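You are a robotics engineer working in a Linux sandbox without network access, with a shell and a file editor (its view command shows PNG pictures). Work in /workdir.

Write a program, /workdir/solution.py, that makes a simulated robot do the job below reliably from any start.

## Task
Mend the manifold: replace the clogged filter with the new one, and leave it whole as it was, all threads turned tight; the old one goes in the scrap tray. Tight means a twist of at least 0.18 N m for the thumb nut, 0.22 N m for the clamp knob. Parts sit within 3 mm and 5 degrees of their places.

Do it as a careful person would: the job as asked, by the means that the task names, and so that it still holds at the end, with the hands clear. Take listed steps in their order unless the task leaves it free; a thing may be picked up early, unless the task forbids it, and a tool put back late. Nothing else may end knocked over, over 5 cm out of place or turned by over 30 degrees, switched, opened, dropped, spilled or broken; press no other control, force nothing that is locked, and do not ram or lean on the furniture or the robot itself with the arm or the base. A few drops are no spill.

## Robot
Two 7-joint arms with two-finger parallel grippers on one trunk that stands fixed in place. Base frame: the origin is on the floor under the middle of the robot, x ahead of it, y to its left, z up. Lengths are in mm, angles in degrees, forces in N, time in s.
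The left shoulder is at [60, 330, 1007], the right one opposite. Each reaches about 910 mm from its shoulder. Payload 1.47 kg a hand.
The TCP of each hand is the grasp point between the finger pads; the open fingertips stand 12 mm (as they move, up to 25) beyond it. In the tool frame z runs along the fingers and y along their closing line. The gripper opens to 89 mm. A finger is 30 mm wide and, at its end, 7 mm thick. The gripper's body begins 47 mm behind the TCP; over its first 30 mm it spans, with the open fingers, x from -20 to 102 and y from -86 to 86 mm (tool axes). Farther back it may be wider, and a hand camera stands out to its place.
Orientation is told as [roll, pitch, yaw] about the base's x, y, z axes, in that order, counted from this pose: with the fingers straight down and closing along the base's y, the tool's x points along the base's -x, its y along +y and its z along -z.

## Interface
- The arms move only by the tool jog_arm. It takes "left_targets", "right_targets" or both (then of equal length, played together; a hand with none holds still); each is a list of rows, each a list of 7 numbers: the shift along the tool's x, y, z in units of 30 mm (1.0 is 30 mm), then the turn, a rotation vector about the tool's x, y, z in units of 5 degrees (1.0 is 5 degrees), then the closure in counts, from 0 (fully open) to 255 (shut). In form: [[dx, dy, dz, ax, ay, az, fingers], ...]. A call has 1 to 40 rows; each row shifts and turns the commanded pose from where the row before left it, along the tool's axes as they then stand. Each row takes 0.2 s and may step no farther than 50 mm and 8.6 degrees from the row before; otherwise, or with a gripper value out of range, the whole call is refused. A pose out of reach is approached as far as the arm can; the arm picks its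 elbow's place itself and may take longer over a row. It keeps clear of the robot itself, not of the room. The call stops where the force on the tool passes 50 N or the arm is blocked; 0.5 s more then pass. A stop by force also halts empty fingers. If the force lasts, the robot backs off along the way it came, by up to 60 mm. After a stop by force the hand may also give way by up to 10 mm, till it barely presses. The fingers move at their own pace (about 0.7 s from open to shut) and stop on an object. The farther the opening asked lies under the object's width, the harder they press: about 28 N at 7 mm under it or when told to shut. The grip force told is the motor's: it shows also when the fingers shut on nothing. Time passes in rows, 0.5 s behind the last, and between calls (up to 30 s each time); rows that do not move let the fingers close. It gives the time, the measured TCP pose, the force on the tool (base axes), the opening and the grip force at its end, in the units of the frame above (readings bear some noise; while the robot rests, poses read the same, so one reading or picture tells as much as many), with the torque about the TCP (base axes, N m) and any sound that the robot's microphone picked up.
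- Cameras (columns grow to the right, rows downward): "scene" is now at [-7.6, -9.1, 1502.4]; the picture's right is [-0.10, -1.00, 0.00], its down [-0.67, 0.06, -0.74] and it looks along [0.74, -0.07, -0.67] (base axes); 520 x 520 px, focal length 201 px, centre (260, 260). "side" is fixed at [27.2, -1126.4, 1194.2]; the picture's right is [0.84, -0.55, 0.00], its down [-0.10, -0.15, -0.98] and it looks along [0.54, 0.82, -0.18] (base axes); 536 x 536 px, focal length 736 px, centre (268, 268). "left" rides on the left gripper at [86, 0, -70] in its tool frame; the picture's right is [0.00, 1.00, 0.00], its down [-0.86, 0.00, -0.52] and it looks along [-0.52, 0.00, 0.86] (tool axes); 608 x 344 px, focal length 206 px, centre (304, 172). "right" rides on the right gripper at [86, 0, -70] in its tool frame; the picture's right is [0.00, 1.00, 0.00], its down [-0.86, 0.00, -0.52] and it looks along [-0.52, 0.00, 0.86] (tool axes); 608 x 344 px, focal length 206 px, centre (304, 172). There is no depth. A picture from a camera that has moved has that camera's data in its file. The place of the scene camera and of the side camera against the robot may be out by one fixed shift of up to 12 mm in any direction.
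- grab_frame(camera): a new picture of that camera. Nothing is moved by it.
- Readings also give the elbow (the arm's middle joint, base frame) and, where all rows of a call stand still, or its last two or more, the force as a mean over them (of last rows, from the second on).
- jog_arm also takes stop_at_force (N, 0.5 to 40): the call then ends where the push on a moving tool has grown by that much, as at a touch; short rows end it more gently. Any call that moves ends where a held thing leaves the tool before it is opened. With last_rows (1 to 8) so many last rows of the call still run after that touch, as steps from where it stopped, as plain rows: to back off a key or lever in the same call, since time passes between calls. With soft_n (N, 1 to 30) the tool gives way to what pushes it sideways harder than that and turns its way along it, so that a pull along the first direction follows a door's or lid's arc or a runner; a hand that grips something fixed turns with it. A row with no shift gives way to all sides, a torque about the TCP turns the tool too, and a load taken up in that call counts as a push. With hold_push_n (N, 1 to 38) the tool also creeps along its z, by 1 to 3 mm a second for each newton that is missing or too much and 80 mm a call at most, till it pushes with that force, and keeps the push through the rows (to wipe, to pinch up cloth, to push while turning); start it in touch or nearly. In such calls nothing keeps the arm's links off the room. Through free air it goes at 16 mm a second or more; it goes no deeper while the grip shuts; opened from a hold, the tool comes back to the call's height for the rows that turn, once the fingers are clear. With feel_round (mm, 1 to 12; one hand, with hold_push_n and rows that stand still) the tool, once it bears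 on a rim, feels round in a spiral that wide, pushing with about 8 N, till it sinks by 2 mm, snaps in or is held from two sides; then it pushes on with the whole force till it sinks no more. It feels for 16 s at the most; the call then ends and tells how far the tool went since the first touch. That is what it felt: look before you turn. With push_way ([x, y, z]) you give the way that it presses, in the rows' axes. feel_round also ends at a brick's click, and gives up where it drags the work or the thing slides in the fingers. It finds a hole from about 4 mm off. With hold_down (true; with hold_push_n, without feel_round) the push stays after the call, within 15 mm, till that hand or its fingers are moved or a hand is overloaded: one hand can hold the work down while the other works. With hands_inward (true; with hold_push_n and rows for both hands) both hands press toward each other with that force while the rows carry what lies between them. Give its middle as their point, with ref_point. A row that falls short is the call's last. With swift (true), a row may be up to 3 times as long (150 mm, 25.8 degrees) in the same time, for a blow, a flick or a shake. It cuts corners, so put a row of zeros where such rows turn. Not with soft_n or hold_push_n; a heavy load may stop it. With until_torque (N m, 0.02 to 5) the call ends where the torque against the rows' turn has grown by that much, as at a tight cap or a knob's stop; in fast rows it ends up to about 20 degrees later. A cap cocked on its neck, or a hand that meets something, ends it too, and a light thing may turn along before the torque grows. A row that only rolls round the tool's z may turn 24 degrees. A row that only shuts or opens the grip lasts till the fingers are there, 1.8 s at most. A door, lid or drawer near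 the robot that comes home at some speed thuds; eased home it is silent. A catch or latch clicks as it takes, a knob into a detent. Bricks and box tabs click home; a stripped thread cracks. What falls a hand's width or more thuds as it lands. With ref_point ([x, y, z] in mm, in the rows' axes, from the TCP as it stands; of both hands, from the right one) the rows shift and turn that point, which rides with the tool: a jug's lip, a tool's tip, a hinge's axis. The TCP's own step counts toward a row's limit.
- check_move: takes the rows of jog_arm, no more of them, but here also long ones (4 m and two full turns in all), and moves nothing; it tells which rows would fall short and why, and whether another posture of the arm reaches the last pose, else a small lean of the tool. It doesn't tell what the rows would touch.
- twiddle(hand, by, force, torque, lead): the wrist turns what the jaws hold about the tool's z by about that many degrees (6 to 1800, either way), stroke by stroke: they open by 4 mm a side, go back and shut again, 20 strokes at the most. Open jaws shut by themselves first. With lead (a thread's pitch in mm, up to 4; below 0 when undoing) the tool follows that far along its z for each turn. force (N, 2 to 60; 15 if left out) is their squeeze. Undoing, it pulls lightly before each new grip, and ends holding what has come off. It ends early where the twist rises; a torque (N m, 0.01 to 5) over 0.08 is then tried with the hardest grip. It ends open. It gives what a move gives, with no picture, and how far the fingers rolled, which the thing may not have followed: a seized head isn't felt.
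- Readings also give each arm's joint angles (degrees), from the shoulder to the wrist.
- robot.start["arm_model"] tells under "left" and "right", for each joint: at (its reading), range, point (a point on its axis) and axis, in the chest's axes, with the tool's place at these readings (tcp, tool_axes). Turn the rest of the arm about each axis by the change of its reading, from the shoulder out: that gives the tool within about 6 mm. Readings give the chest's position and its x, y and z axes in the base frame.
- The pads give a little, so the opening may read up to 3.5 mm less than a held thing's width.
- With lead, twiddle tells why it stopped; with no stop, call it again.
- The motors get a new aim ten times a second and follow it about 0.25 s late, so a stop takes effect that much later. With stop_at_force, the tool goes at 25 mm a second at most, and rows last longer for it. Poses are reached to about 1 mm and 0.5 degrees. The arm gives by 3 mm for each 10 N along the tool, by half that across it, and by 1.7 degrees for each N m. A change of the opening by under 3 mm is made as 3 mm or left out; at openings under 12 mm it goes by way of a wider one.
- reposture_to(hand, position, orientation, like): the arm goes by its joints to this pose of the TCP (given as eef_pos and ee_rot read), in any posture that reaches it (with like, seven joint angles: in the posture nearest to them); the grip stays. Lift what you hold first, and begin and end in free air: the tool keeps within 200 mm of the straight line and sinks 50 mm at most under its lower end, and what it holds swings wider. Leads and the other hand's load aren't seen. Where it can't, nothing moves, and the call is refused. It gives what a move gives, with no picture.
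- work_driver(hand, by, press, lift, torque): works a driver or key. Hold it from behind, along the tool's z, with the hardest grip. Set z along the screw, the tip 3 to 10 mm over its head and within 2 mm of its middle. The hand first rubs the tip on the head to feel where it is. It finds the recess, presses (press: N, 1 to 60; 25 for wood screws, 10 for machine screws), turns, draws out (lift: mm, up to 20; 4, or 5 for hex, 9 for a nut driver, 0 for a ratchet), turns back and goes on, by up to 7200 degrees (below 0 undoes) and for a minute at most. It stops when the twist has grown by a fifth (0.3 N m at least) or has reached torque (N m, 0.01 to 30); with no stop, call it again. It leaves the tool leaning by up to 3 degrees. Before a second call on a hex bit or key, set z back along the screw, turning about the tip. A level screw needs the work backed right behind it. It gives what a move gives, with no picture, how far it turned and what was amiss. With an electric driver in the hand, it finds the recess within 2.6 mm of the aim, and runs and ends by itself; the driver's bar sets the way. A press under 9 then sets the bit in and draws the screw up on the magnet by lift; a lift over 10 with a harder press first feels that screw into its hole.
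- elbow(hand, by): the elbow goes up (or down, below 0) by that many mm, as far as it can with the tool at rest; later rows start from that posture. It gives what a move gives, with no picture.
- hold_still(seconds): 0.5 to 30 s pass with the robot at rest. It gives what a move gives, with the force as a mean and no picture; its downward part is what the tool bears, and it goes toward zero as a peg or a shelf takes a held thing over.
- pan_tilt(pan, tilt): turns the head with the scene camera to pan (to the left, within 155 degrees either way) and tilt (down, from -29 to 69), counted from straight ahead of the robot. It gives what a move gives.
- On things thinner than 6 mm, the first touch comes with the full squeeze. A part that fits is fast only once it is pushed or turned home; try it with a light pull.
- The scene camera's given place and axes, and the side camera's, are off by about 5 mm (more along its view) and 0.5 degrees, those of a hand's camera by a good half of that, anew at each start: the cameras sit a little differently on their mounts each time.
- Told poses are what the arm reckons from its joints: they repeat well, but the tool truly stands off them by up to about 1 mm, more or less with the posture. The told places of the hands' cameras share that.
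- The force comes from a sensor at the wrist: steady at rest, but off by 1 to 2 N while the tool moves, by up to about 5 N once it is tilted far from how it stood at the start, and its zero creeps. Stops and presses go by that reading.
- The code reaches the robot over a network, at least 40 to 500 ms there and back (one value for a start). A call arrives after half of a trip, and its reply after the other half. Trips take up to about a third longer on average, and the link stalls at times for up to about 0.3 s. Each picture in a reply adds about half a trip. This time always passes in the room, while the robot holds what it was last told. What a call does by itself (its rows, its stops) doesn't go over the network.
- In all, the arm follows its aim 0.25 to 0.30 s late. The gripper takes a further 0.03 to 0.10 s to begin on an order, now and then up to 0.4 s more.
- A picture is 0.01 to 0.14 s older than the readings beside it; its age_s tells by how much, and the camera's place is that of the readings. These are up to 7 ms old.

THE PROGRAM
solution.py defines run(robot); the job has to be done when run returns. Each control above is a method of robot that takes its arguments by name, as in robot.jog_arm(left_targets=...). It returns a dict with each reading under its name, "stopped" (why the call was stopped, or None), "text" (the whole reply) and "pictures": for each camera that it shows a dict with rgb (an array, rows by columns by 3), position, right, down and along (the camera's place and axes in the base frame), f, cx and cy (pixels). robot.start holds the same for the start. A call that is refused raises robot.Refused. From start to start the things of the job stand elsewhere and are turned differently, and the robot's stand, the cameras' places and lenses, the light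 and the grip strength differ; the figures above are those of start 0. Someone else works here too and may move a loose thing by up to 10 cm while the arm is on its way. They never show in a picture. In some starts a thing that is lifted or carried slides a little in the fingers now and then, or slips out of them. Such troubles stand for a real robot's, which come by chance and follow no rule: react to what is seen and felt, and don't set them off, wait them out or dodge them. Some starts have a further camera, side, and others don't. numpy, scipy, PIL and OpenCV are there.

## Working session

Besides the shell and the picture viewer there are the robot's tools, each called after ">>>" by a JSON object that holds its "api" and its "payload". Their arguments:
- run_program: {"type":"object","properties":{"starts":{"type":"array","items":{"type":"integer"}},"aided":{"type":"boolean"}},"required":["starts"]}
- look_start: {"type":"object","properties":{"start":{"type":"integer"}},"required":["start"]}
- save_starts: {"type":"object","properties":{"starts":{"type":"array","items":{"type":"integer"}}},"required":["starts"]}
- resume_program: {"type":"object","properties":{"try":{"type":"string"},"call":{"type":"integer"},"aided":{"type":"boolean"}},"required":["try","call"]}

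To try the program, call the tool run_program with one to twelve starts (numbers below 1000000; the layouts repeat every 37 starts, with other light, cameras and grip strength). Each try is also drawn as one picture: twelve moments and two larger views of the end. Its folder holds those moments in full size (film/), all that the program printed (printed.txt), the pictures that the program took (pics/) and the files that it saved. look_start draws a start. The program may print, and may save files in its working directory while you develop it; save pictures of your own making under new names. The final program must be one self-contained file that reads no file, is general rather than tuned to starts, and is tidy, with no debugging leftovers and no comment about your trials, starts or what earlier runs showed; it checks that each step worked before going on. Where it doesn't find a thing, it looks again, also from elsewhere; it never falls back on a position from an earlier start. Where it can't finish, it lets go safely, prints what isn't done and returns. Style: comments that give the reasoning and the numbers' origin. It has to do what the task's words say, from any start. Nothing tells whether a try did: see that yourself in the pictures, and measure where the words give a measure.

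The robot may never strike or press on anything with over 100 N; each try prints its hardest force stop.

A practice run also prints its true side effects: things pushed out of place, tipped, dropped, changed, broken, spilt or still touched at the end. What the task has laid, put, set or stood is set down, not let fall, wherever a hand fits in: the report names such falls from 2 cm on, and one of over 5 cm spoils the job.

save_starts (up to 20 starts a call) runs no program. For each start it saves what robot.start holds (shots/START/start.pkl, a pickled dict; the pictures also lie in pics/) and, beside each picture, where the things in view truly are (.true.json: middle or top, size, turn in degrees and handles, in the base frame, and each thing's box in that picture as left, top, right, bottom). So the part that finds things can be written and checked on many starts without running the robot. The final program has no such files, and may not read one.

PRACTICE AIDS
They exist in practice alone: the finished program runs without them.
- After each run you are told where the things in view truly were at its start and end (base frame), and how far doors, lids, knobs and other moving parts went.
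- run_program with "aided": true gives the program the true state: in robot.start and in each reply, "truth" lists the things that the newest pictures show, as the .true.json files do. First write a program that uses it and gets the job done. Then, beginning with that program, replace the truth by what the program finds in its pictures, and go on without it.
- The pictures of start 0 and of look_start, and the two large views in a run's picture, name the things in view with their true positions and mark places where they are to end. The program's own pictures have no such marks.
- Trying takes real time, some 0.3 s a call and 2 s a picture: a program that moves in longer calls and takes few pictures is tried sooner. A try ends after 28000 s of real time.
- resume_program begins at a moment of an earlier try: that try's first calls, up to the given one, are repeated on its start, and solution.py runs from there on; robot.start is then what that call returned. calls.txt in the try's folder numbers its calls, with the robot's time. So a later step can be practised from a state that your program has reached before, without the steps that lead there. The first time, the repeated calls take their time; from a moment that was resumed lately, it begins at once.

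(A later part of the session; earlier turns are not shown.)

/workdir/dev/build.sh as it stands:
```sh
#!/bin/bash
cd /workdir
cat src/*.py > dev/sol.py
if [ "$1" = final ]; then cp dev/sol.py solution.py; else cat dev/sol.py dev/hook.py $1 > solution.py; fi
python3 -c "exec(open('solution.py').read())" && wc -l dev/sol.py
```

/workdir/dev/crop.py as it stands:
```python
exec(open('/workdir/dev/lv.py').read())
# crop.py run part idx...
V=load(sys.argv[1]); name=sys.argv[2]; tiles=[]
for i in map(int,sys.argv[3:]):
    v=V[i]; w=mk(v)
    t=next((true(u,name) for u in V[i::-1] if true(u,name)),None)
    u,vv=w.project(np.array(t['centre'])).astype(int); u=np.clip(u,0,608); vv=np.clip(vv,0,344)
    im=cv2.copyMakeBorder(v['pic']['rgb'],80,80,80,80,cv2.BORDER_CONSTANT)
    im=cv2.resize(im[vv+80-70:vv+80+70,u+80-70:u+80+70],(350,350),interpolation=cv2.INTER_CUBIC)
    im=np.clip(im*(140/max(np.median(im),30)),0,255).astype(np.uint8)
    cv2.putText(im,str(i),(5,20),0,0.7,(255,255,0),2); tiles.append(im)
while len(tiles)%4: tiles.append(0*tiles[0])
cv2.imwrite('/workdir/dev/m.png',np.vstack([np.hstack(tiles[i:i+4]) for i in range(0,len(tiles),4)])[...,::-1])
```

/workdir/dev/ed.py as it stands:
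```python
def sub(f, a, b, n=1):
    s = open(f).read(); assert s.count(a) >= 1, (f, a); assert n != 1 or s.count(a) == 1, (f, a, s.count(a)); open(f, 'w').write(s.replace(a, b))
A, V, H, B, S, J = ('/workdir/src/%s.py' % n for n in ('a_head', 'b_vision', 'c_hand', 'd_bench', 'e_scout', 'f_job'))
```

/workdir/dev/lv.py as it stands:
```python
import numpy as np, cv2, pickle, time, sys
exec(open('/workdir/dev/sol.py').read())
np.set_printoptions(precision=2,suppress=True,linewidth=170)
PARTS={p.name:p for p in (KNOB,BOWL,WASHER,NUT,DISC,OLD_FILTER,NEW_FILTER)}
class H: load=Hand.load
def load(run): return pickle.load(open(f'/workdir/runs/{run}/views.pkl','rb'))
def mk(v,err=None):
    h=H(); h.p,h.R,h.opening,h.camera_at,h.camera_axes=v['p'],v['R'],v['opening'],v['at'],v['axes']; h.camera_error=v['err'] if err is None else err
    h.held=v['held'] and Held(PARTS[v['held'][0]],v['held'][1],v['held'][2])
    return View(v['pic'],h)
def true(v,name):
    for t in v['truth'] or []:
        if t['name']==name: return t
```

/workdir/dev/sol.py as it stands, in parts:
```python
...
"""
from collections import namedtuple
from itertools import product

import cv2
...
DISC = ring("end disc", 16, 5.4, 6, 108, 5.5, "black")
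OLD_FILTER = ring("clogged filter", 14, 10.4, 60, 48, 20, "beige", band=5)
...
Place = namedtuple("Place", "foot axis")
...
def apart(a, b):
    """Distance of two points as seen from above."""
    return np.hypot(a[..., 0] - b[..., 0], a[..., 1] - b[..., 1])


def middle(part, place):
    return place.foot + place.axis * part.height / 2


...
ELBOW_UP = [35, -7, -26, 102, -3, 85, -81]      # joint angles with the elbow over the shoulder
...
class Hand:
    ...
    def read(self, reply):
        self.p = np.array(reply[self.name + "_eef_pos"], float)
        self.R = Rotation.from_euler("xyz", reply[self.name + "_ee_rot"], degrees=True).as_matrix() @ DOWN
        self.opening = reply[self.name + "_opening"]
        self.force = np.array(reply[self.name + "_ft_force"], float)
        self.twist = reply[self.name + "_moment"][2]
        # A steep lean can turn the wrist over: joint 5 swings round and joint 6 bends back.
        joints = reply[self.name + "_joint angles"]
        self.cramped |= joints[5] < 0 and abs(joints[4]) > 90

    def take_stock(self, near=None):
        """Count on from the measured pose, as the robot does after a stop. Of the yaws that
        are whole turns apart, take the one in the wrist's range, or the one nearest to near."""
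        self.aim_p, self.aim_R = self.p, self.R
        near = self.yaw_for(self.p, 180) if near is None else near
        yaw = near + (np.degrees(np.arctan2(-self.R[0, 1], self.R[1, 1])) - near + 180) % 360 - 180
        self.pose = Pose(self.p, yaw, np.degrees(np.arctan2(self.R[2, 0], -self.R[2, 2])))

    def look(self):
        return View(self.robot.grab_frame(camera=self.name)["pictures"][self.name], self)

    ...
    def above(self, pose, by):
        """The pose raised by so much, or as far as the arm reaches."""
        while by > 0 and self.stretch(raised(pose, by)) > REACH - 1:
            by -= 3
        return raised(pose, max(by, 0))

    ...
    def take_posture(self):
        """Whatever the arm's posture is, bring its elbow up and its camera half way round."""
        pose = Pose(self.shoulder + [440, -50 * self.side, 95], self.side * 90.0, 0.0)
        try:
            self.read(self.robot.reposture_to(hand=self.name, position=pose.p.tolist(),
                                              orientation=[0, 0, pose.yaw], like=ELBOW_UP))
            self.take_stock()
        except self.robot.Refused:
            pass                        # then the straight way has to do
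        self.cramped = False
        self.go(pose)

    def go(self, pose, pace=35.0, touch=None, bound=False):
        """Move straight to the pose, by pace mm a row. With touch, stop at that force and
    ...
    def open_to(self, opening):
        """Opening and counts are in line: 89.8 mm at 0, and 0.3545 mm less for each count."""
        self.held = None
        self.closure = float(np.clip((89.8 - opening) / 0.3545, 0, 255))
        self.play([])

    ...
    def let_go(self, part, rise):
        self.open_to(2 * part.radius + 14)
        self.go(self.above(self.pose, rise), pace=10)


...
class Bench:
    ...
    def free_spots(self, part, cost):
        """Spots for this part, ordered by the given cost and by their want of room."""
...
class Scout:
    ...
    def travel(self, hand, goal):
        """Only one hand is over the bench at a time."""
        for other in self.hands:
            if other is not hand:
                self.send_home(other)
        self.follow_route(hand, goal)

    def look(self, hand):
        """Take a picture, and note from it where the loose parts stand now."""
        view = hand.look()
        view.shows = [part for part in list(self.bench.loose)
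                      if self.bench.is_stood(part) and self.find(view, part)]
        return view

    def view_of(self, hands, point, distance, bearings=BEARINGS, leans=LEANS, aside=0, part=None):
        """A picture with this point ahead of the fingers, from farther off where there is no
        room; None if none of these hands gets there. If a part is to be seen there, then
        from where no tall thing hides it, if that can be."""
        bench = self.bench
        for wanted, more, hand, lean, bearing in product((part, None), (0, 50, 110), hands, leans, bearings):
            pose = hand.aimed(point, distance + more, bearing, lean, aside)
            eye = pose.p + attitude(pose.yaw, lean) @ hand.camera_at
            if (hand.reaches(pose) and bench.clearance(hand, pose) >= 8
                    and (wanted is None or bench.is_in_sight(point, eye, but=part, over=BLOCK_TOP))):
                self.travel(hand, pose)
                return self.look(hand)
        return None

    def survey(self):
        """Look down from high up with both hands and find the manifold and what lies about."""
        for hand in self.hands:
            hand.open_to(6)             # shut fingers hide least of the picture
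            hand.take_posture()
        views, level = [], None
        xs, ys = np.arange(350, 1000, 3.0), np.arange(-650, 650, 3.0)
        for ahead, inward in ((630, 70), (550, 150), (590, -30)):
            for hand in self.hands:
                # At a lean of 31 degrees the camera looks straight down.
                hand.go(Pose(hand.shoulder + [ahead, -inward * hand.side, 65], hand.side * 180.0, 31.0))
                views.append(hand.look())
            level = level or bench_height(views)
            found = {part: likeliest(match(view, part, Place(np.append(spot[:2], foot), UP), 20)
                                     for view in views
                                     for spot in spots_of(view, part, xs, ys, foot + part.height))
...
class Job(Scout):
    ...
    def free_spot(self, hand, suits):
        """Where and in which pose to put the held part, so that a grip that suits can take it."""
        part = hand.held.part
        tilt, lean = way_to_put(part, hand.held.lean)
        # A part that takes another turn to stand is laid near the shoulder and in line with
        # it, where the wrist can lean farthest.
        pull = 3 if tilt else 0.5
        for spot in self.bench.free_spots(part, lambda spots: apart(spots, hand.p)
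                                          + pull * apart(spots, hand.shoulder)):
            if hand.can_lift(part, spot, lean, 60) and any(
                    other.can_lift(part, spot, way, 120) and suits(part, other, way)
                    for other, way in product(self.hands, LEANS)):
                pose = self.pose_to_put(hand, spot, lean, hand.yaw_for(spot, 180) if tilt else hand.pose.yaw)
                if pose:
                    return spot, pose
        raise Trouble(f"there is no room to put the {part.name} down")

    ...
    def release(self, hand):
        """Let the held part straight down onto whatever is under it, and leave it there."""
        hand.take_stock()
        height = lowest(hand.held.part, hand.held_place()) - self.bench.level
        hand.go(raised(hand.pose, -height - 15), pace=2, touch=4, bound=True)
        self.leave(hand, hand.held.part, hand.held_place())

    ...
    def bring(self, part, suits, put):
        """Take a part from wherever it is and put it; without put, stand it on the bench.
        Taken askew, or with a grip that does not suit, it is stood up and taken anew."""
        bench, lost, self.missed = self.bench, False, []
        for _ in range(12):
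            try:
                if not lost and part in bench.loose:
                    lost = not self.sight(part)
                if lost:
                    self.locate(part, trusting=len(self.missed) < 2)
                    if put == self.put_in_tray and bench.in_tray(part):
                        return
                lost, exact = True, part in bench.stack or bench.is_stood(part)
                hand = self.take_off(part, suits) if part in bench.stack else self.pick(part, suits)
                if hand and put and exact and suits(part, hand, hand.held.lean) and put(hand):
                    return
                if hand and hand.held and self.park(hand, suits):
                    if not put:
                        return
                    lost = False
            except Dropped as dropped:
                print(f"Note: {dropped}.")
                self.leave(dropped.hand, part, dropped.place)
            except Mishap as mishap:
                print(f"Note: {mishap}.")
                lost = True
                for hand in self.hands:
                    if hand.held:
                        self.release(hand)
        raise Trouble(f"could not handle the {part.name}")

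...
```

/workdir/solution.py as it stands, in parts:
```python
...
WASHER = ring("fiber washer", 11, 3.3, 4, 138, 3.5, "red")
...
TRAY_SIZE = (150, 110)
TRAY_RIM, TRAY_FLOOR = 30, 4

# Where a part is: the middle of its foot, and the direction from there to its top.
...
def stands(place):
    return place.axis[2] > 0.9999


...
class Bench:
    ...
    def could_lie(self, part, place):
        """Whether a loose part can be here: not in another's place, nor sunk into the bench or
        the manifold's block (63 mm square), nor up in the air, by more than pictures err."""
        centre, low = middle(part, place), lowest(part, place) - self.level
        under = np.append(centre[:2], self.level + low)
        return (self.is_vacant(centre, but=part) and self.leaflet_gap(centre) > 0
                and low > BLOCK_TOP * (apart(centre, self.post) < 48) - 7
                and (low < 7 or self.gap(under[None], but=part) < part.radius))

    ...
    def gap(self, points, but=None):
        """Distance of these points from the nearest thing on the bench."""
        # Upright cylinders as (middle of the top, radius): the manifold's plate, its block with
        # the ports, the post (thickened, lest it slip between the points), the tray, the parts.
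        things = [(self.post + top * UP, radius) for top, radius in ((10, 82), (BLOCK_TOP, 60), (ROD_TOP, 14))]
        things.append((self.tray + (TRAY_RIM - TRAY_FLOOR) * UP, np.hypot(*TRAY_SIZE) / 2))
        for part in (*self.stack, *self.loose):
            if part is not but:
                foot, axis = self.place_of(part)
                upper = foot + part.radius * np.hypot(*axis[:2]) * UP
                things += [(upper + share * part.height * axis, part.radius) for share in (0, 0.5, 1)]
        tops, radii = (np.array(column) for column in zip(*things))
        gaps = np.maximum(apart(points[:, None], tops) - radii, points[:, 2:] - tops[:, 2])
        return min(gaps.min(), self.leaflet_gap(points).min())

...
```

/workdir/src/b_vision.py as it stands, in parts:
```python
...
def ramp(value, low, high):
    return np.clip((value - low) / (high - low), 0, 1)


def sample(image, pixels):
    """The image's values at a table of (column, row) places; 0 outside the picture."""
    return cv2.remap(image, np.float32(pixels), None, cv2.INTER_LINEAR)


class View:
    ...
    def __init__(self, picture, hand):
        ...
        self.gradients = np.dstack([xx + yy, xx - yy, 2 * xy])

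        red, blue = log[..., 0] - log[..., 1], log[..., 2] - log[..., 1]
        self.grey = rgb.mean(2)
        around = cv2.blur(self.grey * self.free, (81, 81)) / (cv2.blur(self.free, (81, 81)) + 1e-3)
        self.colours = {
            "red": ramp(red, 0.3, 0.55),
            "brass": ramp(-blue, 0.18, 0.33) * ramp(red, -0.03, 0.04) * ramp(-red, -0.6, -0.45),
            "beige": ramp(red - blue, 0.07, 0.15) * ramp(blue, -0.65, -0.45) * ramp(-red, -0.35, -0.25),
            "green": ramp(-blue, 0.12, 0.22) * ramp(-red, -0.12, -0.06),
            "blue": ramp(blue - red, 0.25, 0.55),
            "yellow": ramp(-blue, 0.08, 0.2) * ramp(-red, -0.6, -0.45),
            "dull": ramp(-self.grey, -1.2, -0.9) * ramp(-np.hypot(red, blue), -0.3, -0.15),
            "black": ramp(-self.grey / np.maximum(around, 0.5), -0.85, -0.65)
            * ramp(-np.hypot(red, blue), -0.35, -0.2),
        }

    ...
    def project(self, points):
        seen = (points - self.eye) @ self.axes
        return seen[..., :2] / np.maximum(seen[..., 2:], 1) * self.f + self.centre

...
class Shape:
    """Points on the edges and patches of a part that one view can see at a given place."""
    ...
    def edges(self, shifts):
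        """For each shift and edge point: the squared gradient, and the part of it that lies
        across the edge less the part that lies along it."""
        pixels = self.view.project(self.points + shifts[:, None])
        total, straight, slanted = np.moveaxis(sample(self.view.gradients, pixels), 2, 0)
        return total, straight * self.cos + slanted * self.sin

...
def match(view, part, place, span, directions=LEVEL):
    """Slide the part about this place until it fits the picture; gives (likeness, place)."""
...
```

View /workdir/dev/m.png

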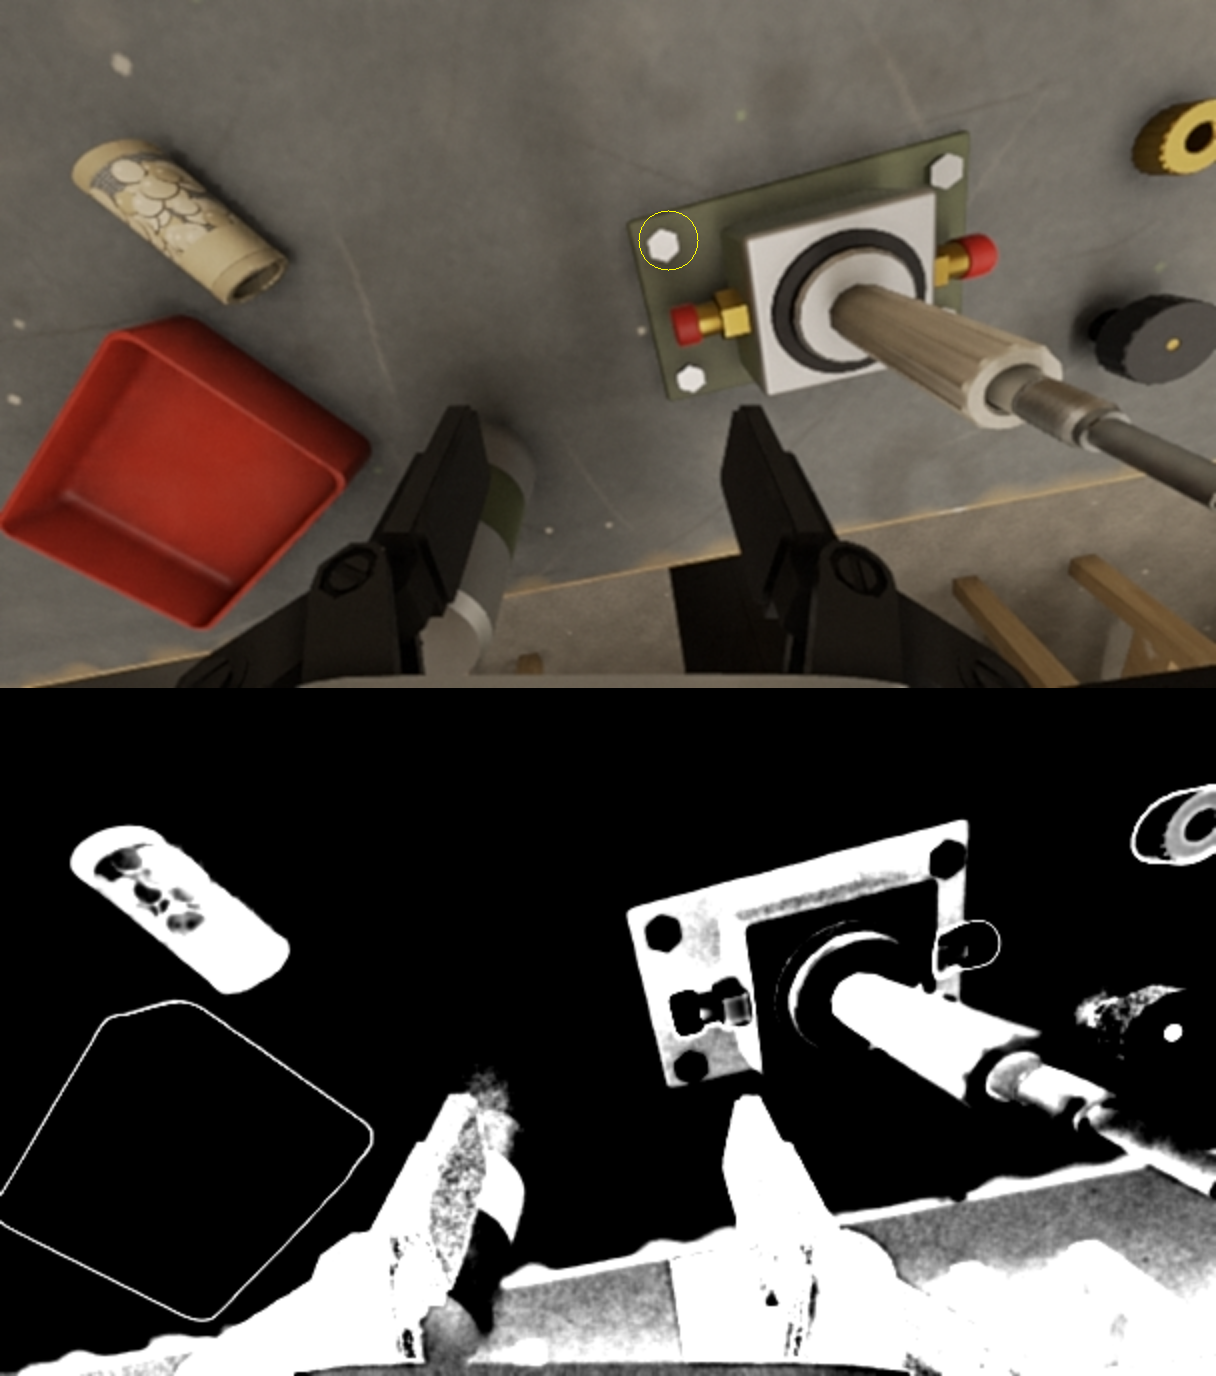

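```bash
cd /workdir; cat > /tmp/q.py <<'EOF'
exec(open('/workdir/dev/lv.py').read())
import glob
rows=[];pl=[]
for f in sorted(glob.glob('/workdir/runs/0[56]*/views.pkl')):
    V=pickle.load(open(f,'rb')); n=0
    for i,v in enumerate(V):
        if not v['stack'] or v['stack'][-1] not in ('measure:clogged filter','sight:clogged filter'): continue
        t=true(v,'clogged filter'); ms=[m for m in v['matches'] if m[0]=='clogged filter' and m[2]==8]
        if not ms or not t or t['tilt']>3: continue
        n+=1
        if n>3: break
        w=mk(v); log=np.log(w.rgb+0.1); red,blue=log[...,0]-log[...,1],log[...,2]-log[...,1]
        s=Shape(w,OLD_FILTER,Place(*ms[0][5])); pts=np.vstack([p for p,c in s.patches])
        px=w.project(pts)[None]
        rows.append((np.median(sample(red,px)),np.median(sample(blue,px)),f[-21:-10],i))
        P=v['post']+np.array([[0,50,10],[0,-50,10],[36,0,10],[-36,0,10],[20,45,10],[-20,45,10],[20,-45,10],[-20,-45,10]])
        px=w.project(P)[None]; r,b=sample(red,px)[0],sample(blue,px)[0]
        k=b<-0.1
        if k.any(): pl.append((np.median(r[k]),np.median(b[k])))
a=np.array([r[:2] for r in rows]); print(len(a),'filter red',np.percentile(a[:,0],[0,5,50,95,100]),'blue',np.percentile(a[:,1],[0,5,50,95,100]),'r-b',np.percentile(a[:,0]-a[:,1],[0,5,50,95,100]))
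a=np.array(pl); print(len(a),'plate red',np.percentile(a[:,0],[0,5,25,50,75,95,100]),'blue',np.percentile(a[:,1],[0,5,50,95,100]))
EOF
python3 /tmp/q.py
```

```text
18 filter red [0.03 0.04 0.08 0.11 0.11] blue [-0.21 -0.2  -0.16 -0.12 -0.12] r-b [0.15 0.17 0.25 0.31 0.31]
10 plate red [-0.03 -0.03 -0.02 -0.01  0.    0.18  0.32] blue [-0.21 -0.21 -0.19 -0.14 -0.13]
```

```bash
cd /workdir; cat > /tmp/e1.py <<'EOF'
exec(open('/workdir/dev/ed.py').read())
sub(V, '''"beige": ramp(red - blue, 0.07, 0.15) * ramp(blue, -0.65, -0.45) * ramp(-red, -0.35, -0.25),''',
 '''"beige": ramp(red - blue, 0.07, 0.15) * ramp(blue, -0.65, -0.45)
            * ramp(red, -0.01, 0.03) * ramp(-red, -0.35, -0.25),''')
EOF
python3 /tmp/e1.py; dev/build.sh; python3 dev/t_rematch.py "clogged filter" 053 063 058 & python3 dev/t_rematch.py "end disc,fiber washer,clamp knob,filter bowl,new filter" 053 063 | grep -v other; wait
```

```text
1585 dev/sol.py
('clogged filter', 'examine', np.False_) 102 old [0.19 0.43 0.47] new [0.23 0.45 0.5 ] ('063_start64', 33)
('clogged filter', 'examine', np.True_) 2 old [0.76 0.76 0.76] new [0.89 0.89 0.89] ('063_start71', 66)
('clogged filter', 'measure', np.False_) 4 old [0.15 0.22 0.23] new [0.23 0.28 0.28] ('063_start71', 64)
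('clogged filter', 'measure', np.True_) 67 old [0.47 0.62 0.85] new [0.85 0.86 0.88] ('063_start64', 47)
('clogged filter', 'other', np.False_) 24 old [0.21 0.41 0.49] new [0.27 0.43 0.55] ('063_start70', 124)
('clogged filter', 'other', np.True_) 159 old [0.52 0.7  0.83] new [0.55 0.72 0.85] ('063_start64', 35)
('clogged filter', 'sight', np.True_) 16 old [0.57 0.59 0.65] new [0.94 0.94 0.96] ('063_start64', 45)
('clamp knob', 'examine', np.False_) 19 old [0.28 0.49 0.51] new [0.28 0.49 0.51] ('063_start63', 17)
('clamp knob', 'examine', np.True_) 3 old [0.39 0.39 0.4 ] new [0.39 0.39 0.4 ] ('063_start63', 16)
('clamp knob', 'measure', np.True_) 56 old [0.57 0.61 0.86] new [0.73 0.74 0.87] ('053_start39', 78)
('clamp knob', 'sight', np.True_) 14 old [0.67 0.68 0.76] new [0.83 0.85 0.87] ('053_start46', 80)
('clamp knob', 'survey', np.False_) 254 old [0.27 0.75 0.93] new [0.28 0.82 0.93] ('063_start60', 1)
('clamp knob', 'survey', np.True_) 22 old [0.55 0.58 0.78] new [0.59 0.73 0.9 ] ('063_start70', 0)
('end disc', 'examine', np.False_) 38 old [0.   0.43 0.57] new [0.   0.43 0.57] ('063_start68', 183)
('end disc', 'examine', np.True_) 17 old [0.25 0.6  0.79] new [0.25 0.6  0.79] ('063_start68', 190)
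('end disc', 'measure', np.True_) 80 old [0.53 0.62 0.85] new [0.53 0.62 0.85] ('063_start71', 52)
('end disc', 'sight', np.True_) 15 old [0.69 0.73 0.86] new [0.69 0.73 0.86] ('053_start48', 43)
('fiber washer', 'examine', np.False_) 162 old [0.   0.   0.13] new [0.   0.   0.13] ('063_start61', 33)
('fiber washer', 'examine', np.True_) 34 old [0.66 0.85 0.92] new [0.66 0.85 0.92] ('063_start68', 18)
('fiber washer', 'measure', np.False_) 4 old [0. 0. 0.] new [0. 0. 0.] ('063_start67', 27)
('fiber washer', 'measure', np.True_) 100 old [0.84 0.85 0.91] new [0.84 0.85 0.91] ('063_start67', 47)
('fiber washer', 'sight', np.True_) 14 old [0.87 0.87 0.93] new [0.87 0.87 0.93] ('053_start39', 70)
('filter bowl', 'examine', np.False_) 613 old [0.08 0.38 0.53] new [0.08 0.38 0.53] ('063_start68', 74)
('filter bowl', 'examine', np.True_) 42 old [0.   0.06 0.57] new [0.   0.06 0.57] ('063_start70', 21)
('filter bowl', 'measure', np.True_) 68 old [0.67 0.76 0.86] new [0.67 0.76 0.86] ('063_start65', 111)
('filter bowl', 'sight', np.True_) 14 old [0.83 0.85 0.92] new [0.83 0.85 0.92] ('053_start39', 63)
('new filter', 'examine', np.False_) 64 old [0.   0.27 0.4 ] new [0.   0.27 0.4 ] ('063_start70', 154)
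('new filter', 'examine', np.True_) 2 old [0.77 0.78 0.81] new [0.77 0.78 0.81] ('053_start47', 49)
('new filter', 'measure', np.True_) 80 old [0.79 0.81 0.86] new [0.79 0.81 0.86] ('063_start70', 150)
('new filter', 'sight', np.True_) 22 old [0.92 0.93 0.94] new [0.92 0.93 0.94] ('063_start64', 52)
('new filter', 'survey', np.False_) 36 old [0.32 0.83 0.9 ] new [0.32 0.83 0.9 ] ('053_start46', 1)
('new filter', 'survey', np.True_) 10 old [0.72 0.74 0.8 ] new [0.72 0.74 0.8 ] ('063_start70', 0)
```

```bash
cd /workdir; cat > /tmp/q.py <<'EOF'
exec(open('/workdir/dev/lv.py').read())
import glob
rows=[]
for f in sorted(glob.glob('/workdir/runs/0[456]*/views.pkl')):
    try: V=pickle.load(open(f,'rb'))
    except Exception: continue
    for i,v in enumerate(V):
        if not v.get('stack') or v['stack'][-1] not in ('measure:end disc',): continue
        t=true(v,'end disc'); ms=[m for m in v['matches'] if m[0]=='end disc' and m[2]==8]
        if not ms or not t or 3<t['tilt']<177: continue
        try: w=mk(v)
        except Exception: continue
        l,pl=match(w,DISC,Place(*ms[0][1]),8)
        s=Shape(w,DISC,pl); z=np.zeros((1,3)); total,across=s.edges(z)
        cols=[sample(w.colours[c],w.project(p)[None]).mean() for p,c in s.patches if len(p)]
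        around = cv2.blur(w.grey * w.free, (81, 81)) / (cv2.blur(w.free, (81, 81)) + 1e-3)
        rel=[np.median(sample(w.grey/np.maximum(around,.5),w.project(p)[None])) for p,c in s.patches if len(p)]
        rows.append((round(float(l),2),f[-21:-10],i,round(float((across/(total+.03**2)).mean()),2),np.round(cols,2),np.round(rel,2),round(float(np.linalg.norm(middle(DISC,pl)[:2]-t['centre'][:2])),1)))
rows.sort(key=lambda r:r[0]); print(len(rows))
for r in rows[:14]+rows[len(rows)//2:len(rows)//2+2]: print(r)
EOF
python3 /tmp/q.py
```

```text
50
(0.62, '053_start40', 43, 0.85, array([0.05, 1.  , 1.  ], dtype=float32), array([0.9 , 0.13, 0.13], dtype=float32), 1.4)
(0.62, '053_start41', 43, 0.86, array([0.03, 1.  , 1.  ], dtype=float32), array([0.9 , 0.15, 0.15], dtype=float32), 0.7)
(0.63, '063_start60', 92, 0.88, array([0.04, 1.  , 1.  ], dtype=float32), array([0.87, 0.16, 0.16], dtype=float32), 0.6)
(0.64, '062_start58', 50, 0.87, array([0.09, 0.97, 0.97], dtype=float32), array([0.88, 0.09, 0.09], dtype=float32), 1.5)
(0.66, '053_start45', 43, 0.87, array([0.13, 1.  , 1.  ], dtype=float32), array([0.87, 0.14, 0.14], dtype=float32), 1.3)
(0.68, '053_start43', 43, 0.88, array([0.17, 1.  , 1.  ], dtype=float32), array([0.82, 0.17, 0.17], dtype=float32), 0.6)
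(0.69, '053_start38', 43, 0.89, array([0.2, 1. , 1. ], dtype=float32), array([0.82, 0.21, 0.21], dtype=float32), 0.1)
(0.69, '063_start68', 195, 0.61, array([0.99, 0.5 , 0.5 ], dtype=float32), array([0.31, 0.4 , 0.4 ], dtype=float32), 1.1)
(0.69, '063_start70', 177, 0.85, array([0.23, 1.  , 1.  ], dtype=float32), array([0.82, 0.22, 0.22], dtype=float32), 0.8)
(0.7, '058_start56', 70, 0.91, array([0.19, 1.  , 1.  ], dtype=float32), array([0.82, 0.23, 0.23], dtype=float32), 1.0)
(0.71, '063_start65', 170, 0.9, array([0.4 , 0.77, 0.77], dtype=float32), array([0.78, 0.12, 0.12], dtype=float32), 0.1)
(0.72, '053_start39', 50, 0.89, array([0.3 , 0.96, 0.96], dtype=float32), array([0.8 , 0.15, 0.15], dtype=float32), 0.2)
(0.72, '053_start44', 43, 0.87, array([0.28, 1.  , 1.  ], dtype=float32), array([0.79, 0.16, 0.16], dtype=float32), 1.7)
(0.73, '058_start56', 79, 0.91, array([0.28, 1.  , 1.  ], dtype=float32), array([0.83, 0.19, 0.19], dtype=float32), 0.7)
(0.86, '053_start39', 51, 0.9, array([0.85, 0.81, 0.81], dtype=float32), array([0.62, 0.15, 0.15], dtype=float32), 0.8)
(0.86, '053_start48', 50, 0.8, array([0.98, 0.85, 0.85], dtype=float32), array([0.63, 0.34, 0.34], dtype=float32), 0.8)
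```

```bash
cd /workdir; grep -n "view5[0-5]\b" runs/063_start71/trace.txt | cut -c1-220 | head -30; python3 dev/crop.py 063_start71 "end disc" 50 51 52 53
```

```text
603:  551.2 #332    view50 right
604:  551.2 #332      match view50 thumb nut 0.93 at [597.56 -280.74 739.94] axis [0.00 0.00 1.00] moved [-0.33 0.00 0.00]
605:  551.2 #332      match view50 fiber washer 0.96 at [689.30 -210.11 739.94] axis [0.00 0.00 1.00] moved [-0.34 0.00 0.00]
606:  551.2 #332      fit (view49,view50) end disc from [681.17 -124.66 749.05]: 0.78 middle [681.57 -126.46 742.94] axis [0.00 0.00 1.00]
608:  551.2 #332      match view50 end disc 0.00 at [639.61 -49.13 843.72] axis [0.00 0.00 1.00] moved [0.00 0.00 -27.71]
618:  560.0 #337    view51 right
619:  560.0 #337      match view51 filter bowl 0.00 at [581.12 95.71 739.94] axis [0.00 0.00 1.00] moved [-8.75 -8.75 0.00]
620:  560.0 #337      match view51 clamp knob 0.69 at [588.15 -199.99 739.94] axis [0.00 0.00 1.00] moved [-1.50 -0.28 0.00]
621:  560.0 #337      match view51 new filter 0.71 at [525.78 -68.24 739.94] axis [0.00 0.00 1.00] moved [-0.14 0.42 0.00]
622:  560.0 #337      match view51 thumb nut 0.62 at [597.40 -281.02 739.94] axis [0.00 0.00 1.00] moved [-0.16 -0.27 0.00]
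623:  560.0 #337      match view51 fiber washer 0.14 at [687.41 -211.45 739.94] axis [0.00 0.00 1.00] moved [-1.89 -1.34 0.00]
624:  560.0 #337      match view51 end disc 0.69 at [679.94 -126.89 739.94] axis [0.00 0.00 1.00] moved [-1.63 -0.44 0.00]
625:  560.0 #337      match view51 end disc 0.69 at [679.94 -126.89 739.94] axis [0.00 0.00 1.00] moved [-1.63 -0.44 0.00]
629:  565.3 #341    view52 right
630:  565.3 #341      match view52 filter bowl 0.00 at [578.79 93.38 739.94] axis [0.00 0.00 1.00] moved [-11.08 -11.08 0.00]
631:  565.3 #341      match view52 thumb nut 0.00 at [588.43 -289.88 739.94] axis [0.00 0.00 1.00] moved [-9.13 -9.13 0.00]
632:  565.3 #341      match view52 fiber washer 0.96 at [689.54 -210.99 739.94] axis [0.00 0.00 1.00] moved [0.24 -0.88 0.00]
633:  565.3 #341      match view52 clamp knob 0.74 at [588.44 -200.55 739.94] axis [0.00 0.00 1.00] moved [0.29 -0.56 0.00]
634:  565.3 #341      match view52 new filter 0.93 at [525.27 -67.18 739.94] axis [0.00 0.00 1.00] moved [-0.51 1.06 0.00]
635:  565.3 #341      match view52 end disc 0.56 at [680.02 -122.61 739.94] axis [0.00 0.00 1.00] moved [0.08 4.29 0.00]
636:  565.3 #341      match view52 end disc 0.53 at [680.30 -122.17 739.94] axis [0.00 0.00 1.00] moved [-1.27 4.28 0.00]
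641:  570.2 #346    view53 right
642:  570.2 #346      match view53 end disc 0.79 at [681.86 -125.47 739.94] axis [0.00 0.00 1.00] moved [1.92 1.42 0.00]
643:  570.2 #346      match view53 clamp knob 0.47 at [588.61 -200.59 739.94] axis [0.00 0.00 1.00] moved [0.17 -0.03 0.00]
644:  570.2 #346      match view53 clamp knob 0.48 at [588.59 -200.56 739.94] axis [0.00 0.00 1.00] moved [-19.85 -24.00 0.00]
645:  570.2 #346      match view53 new filter 0.71 at [526.08 -68.24 739.94] axis [0.00 0.00 1.00] moved [0.81 -1.06 0.00]
649:  577.2 #350    view54 right
650:  577.2 #350      match view54 thumb nut 0.92 at [597.46 -280.64 739.94] axis [0.00 0.00 1.00] moved [-0.11 0.11 0.00]
651:  577.2 #350      match view54 fiber washer 0.95 at [689.48 -210.13 739.94] axis [0.00 0.00 1.00] moved [-0.06 0.86 0.00]
652:  577.2 #350      match view54 end disc 0.73 at [679.21 -122.54 739.94] axis [0.00 0.00 1.00] moved [-2.65 2.93 0.00]
```

View /workdir/dev/m.png

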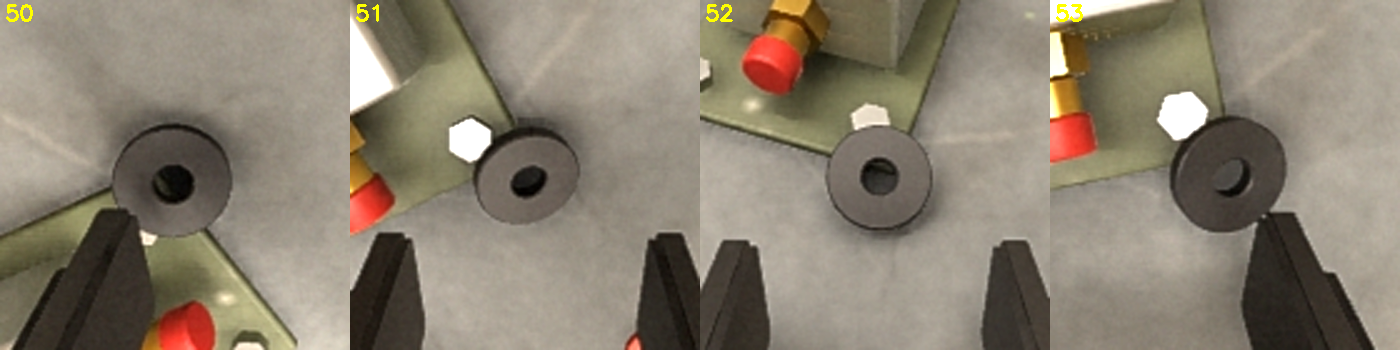

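```bash
cd /workdir; cat > /tmp/e1.py <<'EOF'
exec(open('/workdir/dev/ed.py').read())
sub(A, "from collections import namedtuple\n", "from collections import namedtuple\nfrom contextlib import suppress\n")
sub(H, '''        self.open_to(2 * part.radius + 14)
        self.go(self.above(self.pose, rise), pace=10)''', '''        self.open_to(2 * part.radius + 14)
        with suppress(Mishap):          # the next route starts from wherever this ends
            self.go(self.above(self.pose, rise), pace=10)''')
sub(H, '''        try:
            self.read(self.robot.reposture_to(hand=self.name, position=pose.p.tolist(),
                                              orientation=[0, 0, pose.yaw], like=ELBOW_UP))
            self.take_stock()
        except self.robot.Refused:
            pass                        # then the straight way has to do
''', '''        with suppress(self.robot.Refused):      # then the straight way has to do
            self.read(self.robot.reposture_to(hand=self.name, position=pose.p.tolist(),
                                              orientation=[0, 0, pose.yaw], like=ELBOW_UP))
            self.take_stock()
''')
sub(H, '''        # A steep lean can turn the wrist over: joint 5 swings round and joint 6 bends back.
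        joints = reply[self.name + "_joint angles"]
        self.cramped |= joints[5] < 0 and abs(joints[4]) > 90
''', '''        # A steep lean can wind the arm up: joint 1 or 3 goes far round, or the wrist turns over.
        j1, _, j3, _, j5, j6, _ = reply[self.name + "_joint angles"]
        self.cramped |= abs(j1) > 120 or abs(j3) > 90 or (j6 < 0 and abs(j5) > 90)
''')
sub(S, '''                self.travel(hand, pose)
                return self.look(hand)
        return None
''', '''                try:
                    self.travel(hand, pose)
                except Mishap as mishap:
                    print(f"Note: {mishap}.")
                    return None
                return self.look(hand)
        return None
''')
sub(J, '''        pull = 3 if tilt else 0.5
        for spot in self.bench.free_spots(part, lambda spots: apart(spots, hand.p)
                                          + pull * apart(spots, hand.shoulder)):
''', '''        pull = 3 if tilt else 0.5

        def cost(spots):
            failed_at = sum(apart(spots, grasp.p) < 60 for _, grasp in self.missed)
            return apart(spots, hand.p) + pull * apart(spots, hand.shoulder) + 150 * failed_at

        for spot in self.bench.free_spots(part, cost):
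''')
sub(J, '''            try:
                if not lost and part in bench.loose:
''', '''            try:
                for hand in self.hands:
                    if hand.held:       # left over from a move that went wrong
                        self.release(hand)
                if not lost and part in bench.loose:
''')
sub(J, '''                lost = True
                for hand in self.hands:
                    if hand.held:
                        self.release(hand)
        raise''', '''                lost = True
        raise''')
EOF
python3 /tmp/e1.py; dev/build.sh; python3 dev/t_exam.py 063_start61 063_start63 063_start67 063_start68| grep -i "washer"; grep -h "< survey" runs/063_start6[13]/trace.txt | cut -c1-200;  grep -h "< locate" runs/063_start6[13]/trace.txt | cut -c1-200
```

```text
1593 dev/sol.py
  T 063_start63 #277 fiber washer 0.70 err 1 post 282 low 0 az 0.00
  T 063_start63 #327 fiber washer 0.76 err 1 post 282 low 0 az 0.00
  F 063_start61 #258 fiber washer 0.83 err 2752 post 402 low -0 az 0.00
  F 063_start61 #235 fiber washer 0.82 err 2740 post 387 low 0 az 0.00
  F 063_start61 #202 fiber washer 0.78 err 2678 post 309 low -0 az 0.00
  F 063_start61 #270 fiber washer 0.78 err 2726 post 371 low -4 az 0.00
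  F 063_start61 #293 fiber washer 0.75 err 2702 post 343 low 0 az 0.00
  F 063_start63 #247 fiber washer 0.74 err 173 post 383 low 5 az 0.20
  F 063_start61 #309 fiber washer 0.73 err 2694 post 332 low -0 az 0.00
  F 063_start61 #342 fiber washer 0.73 err 2683 post 320 low 0 az 0.00
  F 063_start63 #263 fiber washer 0.70 err 156 post 360 low 6 az 0.00
  F 063_start63 #203 fiber washer 0.69 err 95 post 275 low -0 az 0.00
  F 063_start61 #196 fiber washer 0.68 err 2816 post 438 low 6 az -0.26
  F 063_start63 #271 fiber washer 0.64 err 136 post 358 low 36 az 0.62
  F 063_start68 #148 fiber washer 0.64 err 346 post 253 low -0 az 0.00
  F 063_start68 #155 fiber washer 0.63 err 324 post 263 low -4 az 0.30
  F 063_start68 #163 fiber washer 0.53 err 152 post 50 low -0 az 0.00
   64.0 #42  < survey = None post [639.77 -49.80 739.82] tray [745.73 289.82 743.82] leaflet ([917.05 -41.00 0.00],[0.97 -0.26 0.00]) edge ([479.03 190.00 0.00],[1.00 -0.00 0.00])
   66.2 #42  < survey = None post [639.91 -49.95 740.51] tray [661.73 288.18 744.51] leaflet ([824.82 -53.00 0.00],[0.94 -0.35 0.00]) edge ([485.64 202.00 0.00],[1.00 -0.00 0.00])
  343.8 #202  < locate = None loose middle [773.06 228.76 750.82] axis [-0.88 0.48 0.00]
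  377.6 #224  < locate = None loose middle [818.88 305.13 750.82] axis [-0.91 0.41 0.00]
  394.0 #235  < locate = None loose middle [813.14 296.48 750.82] axis [-0.89 0.45 0.00]
  409.9 #246  < locate = None loose middle [818.82 303.62 750.82] axis [-0.93 0.36 0.00]
  428.0 #258  < locate = None loose middle [821.90 308.69 750.82] axis [-0.92 0.40 0.00]
  446.7 #270  < locate = None loose middle [806.30 282.19 746.66] axis [-0.93 0.36 0.00]
  465.2 #281  < locate = None loose middle [804.23 276.47 747.10] axis [-0.93 0.38 -0.00]
  486.1 #293  < locate = None loose middle [795.24 255.89 750.82] axis [-0.91 0.40 -0.00]
  508.5 #309  < locate = None loose middle [789.33 246.55 750.82] axis [-0.81 0.59 -0.00]
  532.3 #326  < locate = None loose middle [786.95 242.56 750.82] axis [-0.87 0.48 -0.00]
  554.6 #342  < locate = None loose middle [783.87 235.36 750.82] axis [-0.87 0.48 -0.00]
  216.5 #122  < locate = None loose middle [619.96 -179.08 753.01] axis [-0.00 -0.00 -1.00]
  273.5 #152  < locate = None loose middle [565.01 -214.88 754.56] axis [0.77 0.19 0.62]
  437.0 #247  < locate = None loose middle [587.00 329.01 756.73] axis [0.92 -0.32 0.20]
  486.9 #277  < locate = None loose middle [723.02 219.78 751.51] axis [0.68 -0.73 0.00]
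  507.9 #293  < locate = None loose middle [722.95 219.33 751.51] axis [0.67 -0.74 0.00]
  530.8 #310  < locate = None loose middle [723.05 219.85 751.51] axis [0.70 -0.71 -0.00]
  553.6 #327  < locate = None loose middle [723.12 219.74 751.51] axis [0.73 -0.68 -0.00]
  577.0 #344  < locate = None loose middle [722.85 219.43 751.51] axis [0.72 -0.69 -0.00]
  599.5 #361  < locate = None loose middle [722.82 219.73 751.51] axis [0.72 -0.69 -0.00]
  627.0 #378  < locate = None loose middle [722.78 219.38 751.51] axis [0.70 -0.72 -0.00]
  650.1 #395  < locate = None loose middle [722.93 219.43 751.51] axis [0.71 -0.71 0.00]
  671.7 #411  < locate = None loose middle [722.69 219.31 751.51] axis [0.76 -0.65 -0.00]
  694.7 #428  < locate = None loose middle [723.07 219.76 751.51] axis [0.67 -0.74 0.00]
```

```bash
cd /workdir; cat > /tmp/e1.py <<'EOF'
exec(open('/workdir/dev/ed.py').read())
sub(B, '''        under = np.append(centre[:2], self.level + low)
''', '''        if part is WASHER and not stands(place) and apart(centre, self.tray) < TRAY_REACH + 5:
            return False                # a bit of the tray's red wall looks like that
        under = np.append(centre[:2], self.level + low)
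''')
sub(B, "np.hypot(*TRAY_SIZE) / 2))", "TRAY_REACH))")
sub(A, "TRAY_RIM, TRAY_FLOOR = 30, 4\n", "TRAY_REACH = np.hypot(*TRAY_SIZE) / 2       # from its middle to its corners\nTRAY_RIM, TRAY_FLOOR = 30, 4\n")
EOF
python3 /tmp/e1.py; dev/build.sh; python3 dev/mkresume.py 063_start71 6; grep -c . solution.py; tail -5 solution.py
```

```text
1596 dev/sol.py
1596 dev/sol.py
call 367   608.5 #367 > bring(clogged filter,fn,fn)
1463
            c = np.array(T[p.name]); f = c - p.height / 2 * UP
            if apart(c, b.post) < 5: b.forget(p); b.stack[p] = p.seat
            else: b.note(p, Place(np.append(f[:2], b.level if f[2] < 742.5 else b.tray[2]), UP))
Job.__init__ = _resume_init
Job.steps = lambda s: _steps(s)[6:]
```

>>> {"api": "resume_program", "payload": {"try": "063_start71", "call": 367, "aided": true}}

```text
start 71: the program ran to its end; ended at 1205 s after 329 calls; force stops 0; side effects: none; picture: runs/064_start71/film.png
truly, at the start (base frame, mm): bowl seal middle [640.0, -50.0, 782.0], turned -90.0 degrees; new filter middle [529.0, -70.0, 770.0], turned 29.0 degrees; filter bowl middle [640.0, -50.0, 831.0], turned -90.0 degrees; fiber washer middle [640.0, -50.0, 880.0], turned -90.0 degrees; clamp knob middle [640.0, -50.0, 894.0], turned -90.0 degrees; scrap top [819.0, 249.0, 744.0], turned -128.0 degrees
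truly, at the end (base frame, mm): bowl seal middle [640.0, -50.0, 782.0], turned -90.0 degrees; new filter middle [641.0, -49.0, 818.0], turned -5.0 degrees; end disc middle [640.0, -50.0, 851.0], turned 157.0 degrees; filter bowl middle [640.0, -50.0, 831.0], turned -105.0 degrees; fiber washer middle [640.0, -50.0, 880.0], turned 42.0 degrees; thumb nut middle [640.0, -50.0, 859.0], turned 6.0 degrees; clamp knob middle [640.0, -50.0, 894.0], turned -76.0 degrees; clogged filter middle [821.0, 251.0, 774.0], turned -86.0 degrees; scrap top [819.0, 249.0, 744.0], turned -128.0 degrees
t 1204.5 calls 694 views 52 cpu 21
```

```bash
cd /workdir; dev/build.sh; grep -c "inject\|_resume_init" solution.py
```

```text
1596 dev/sol.py
0
```

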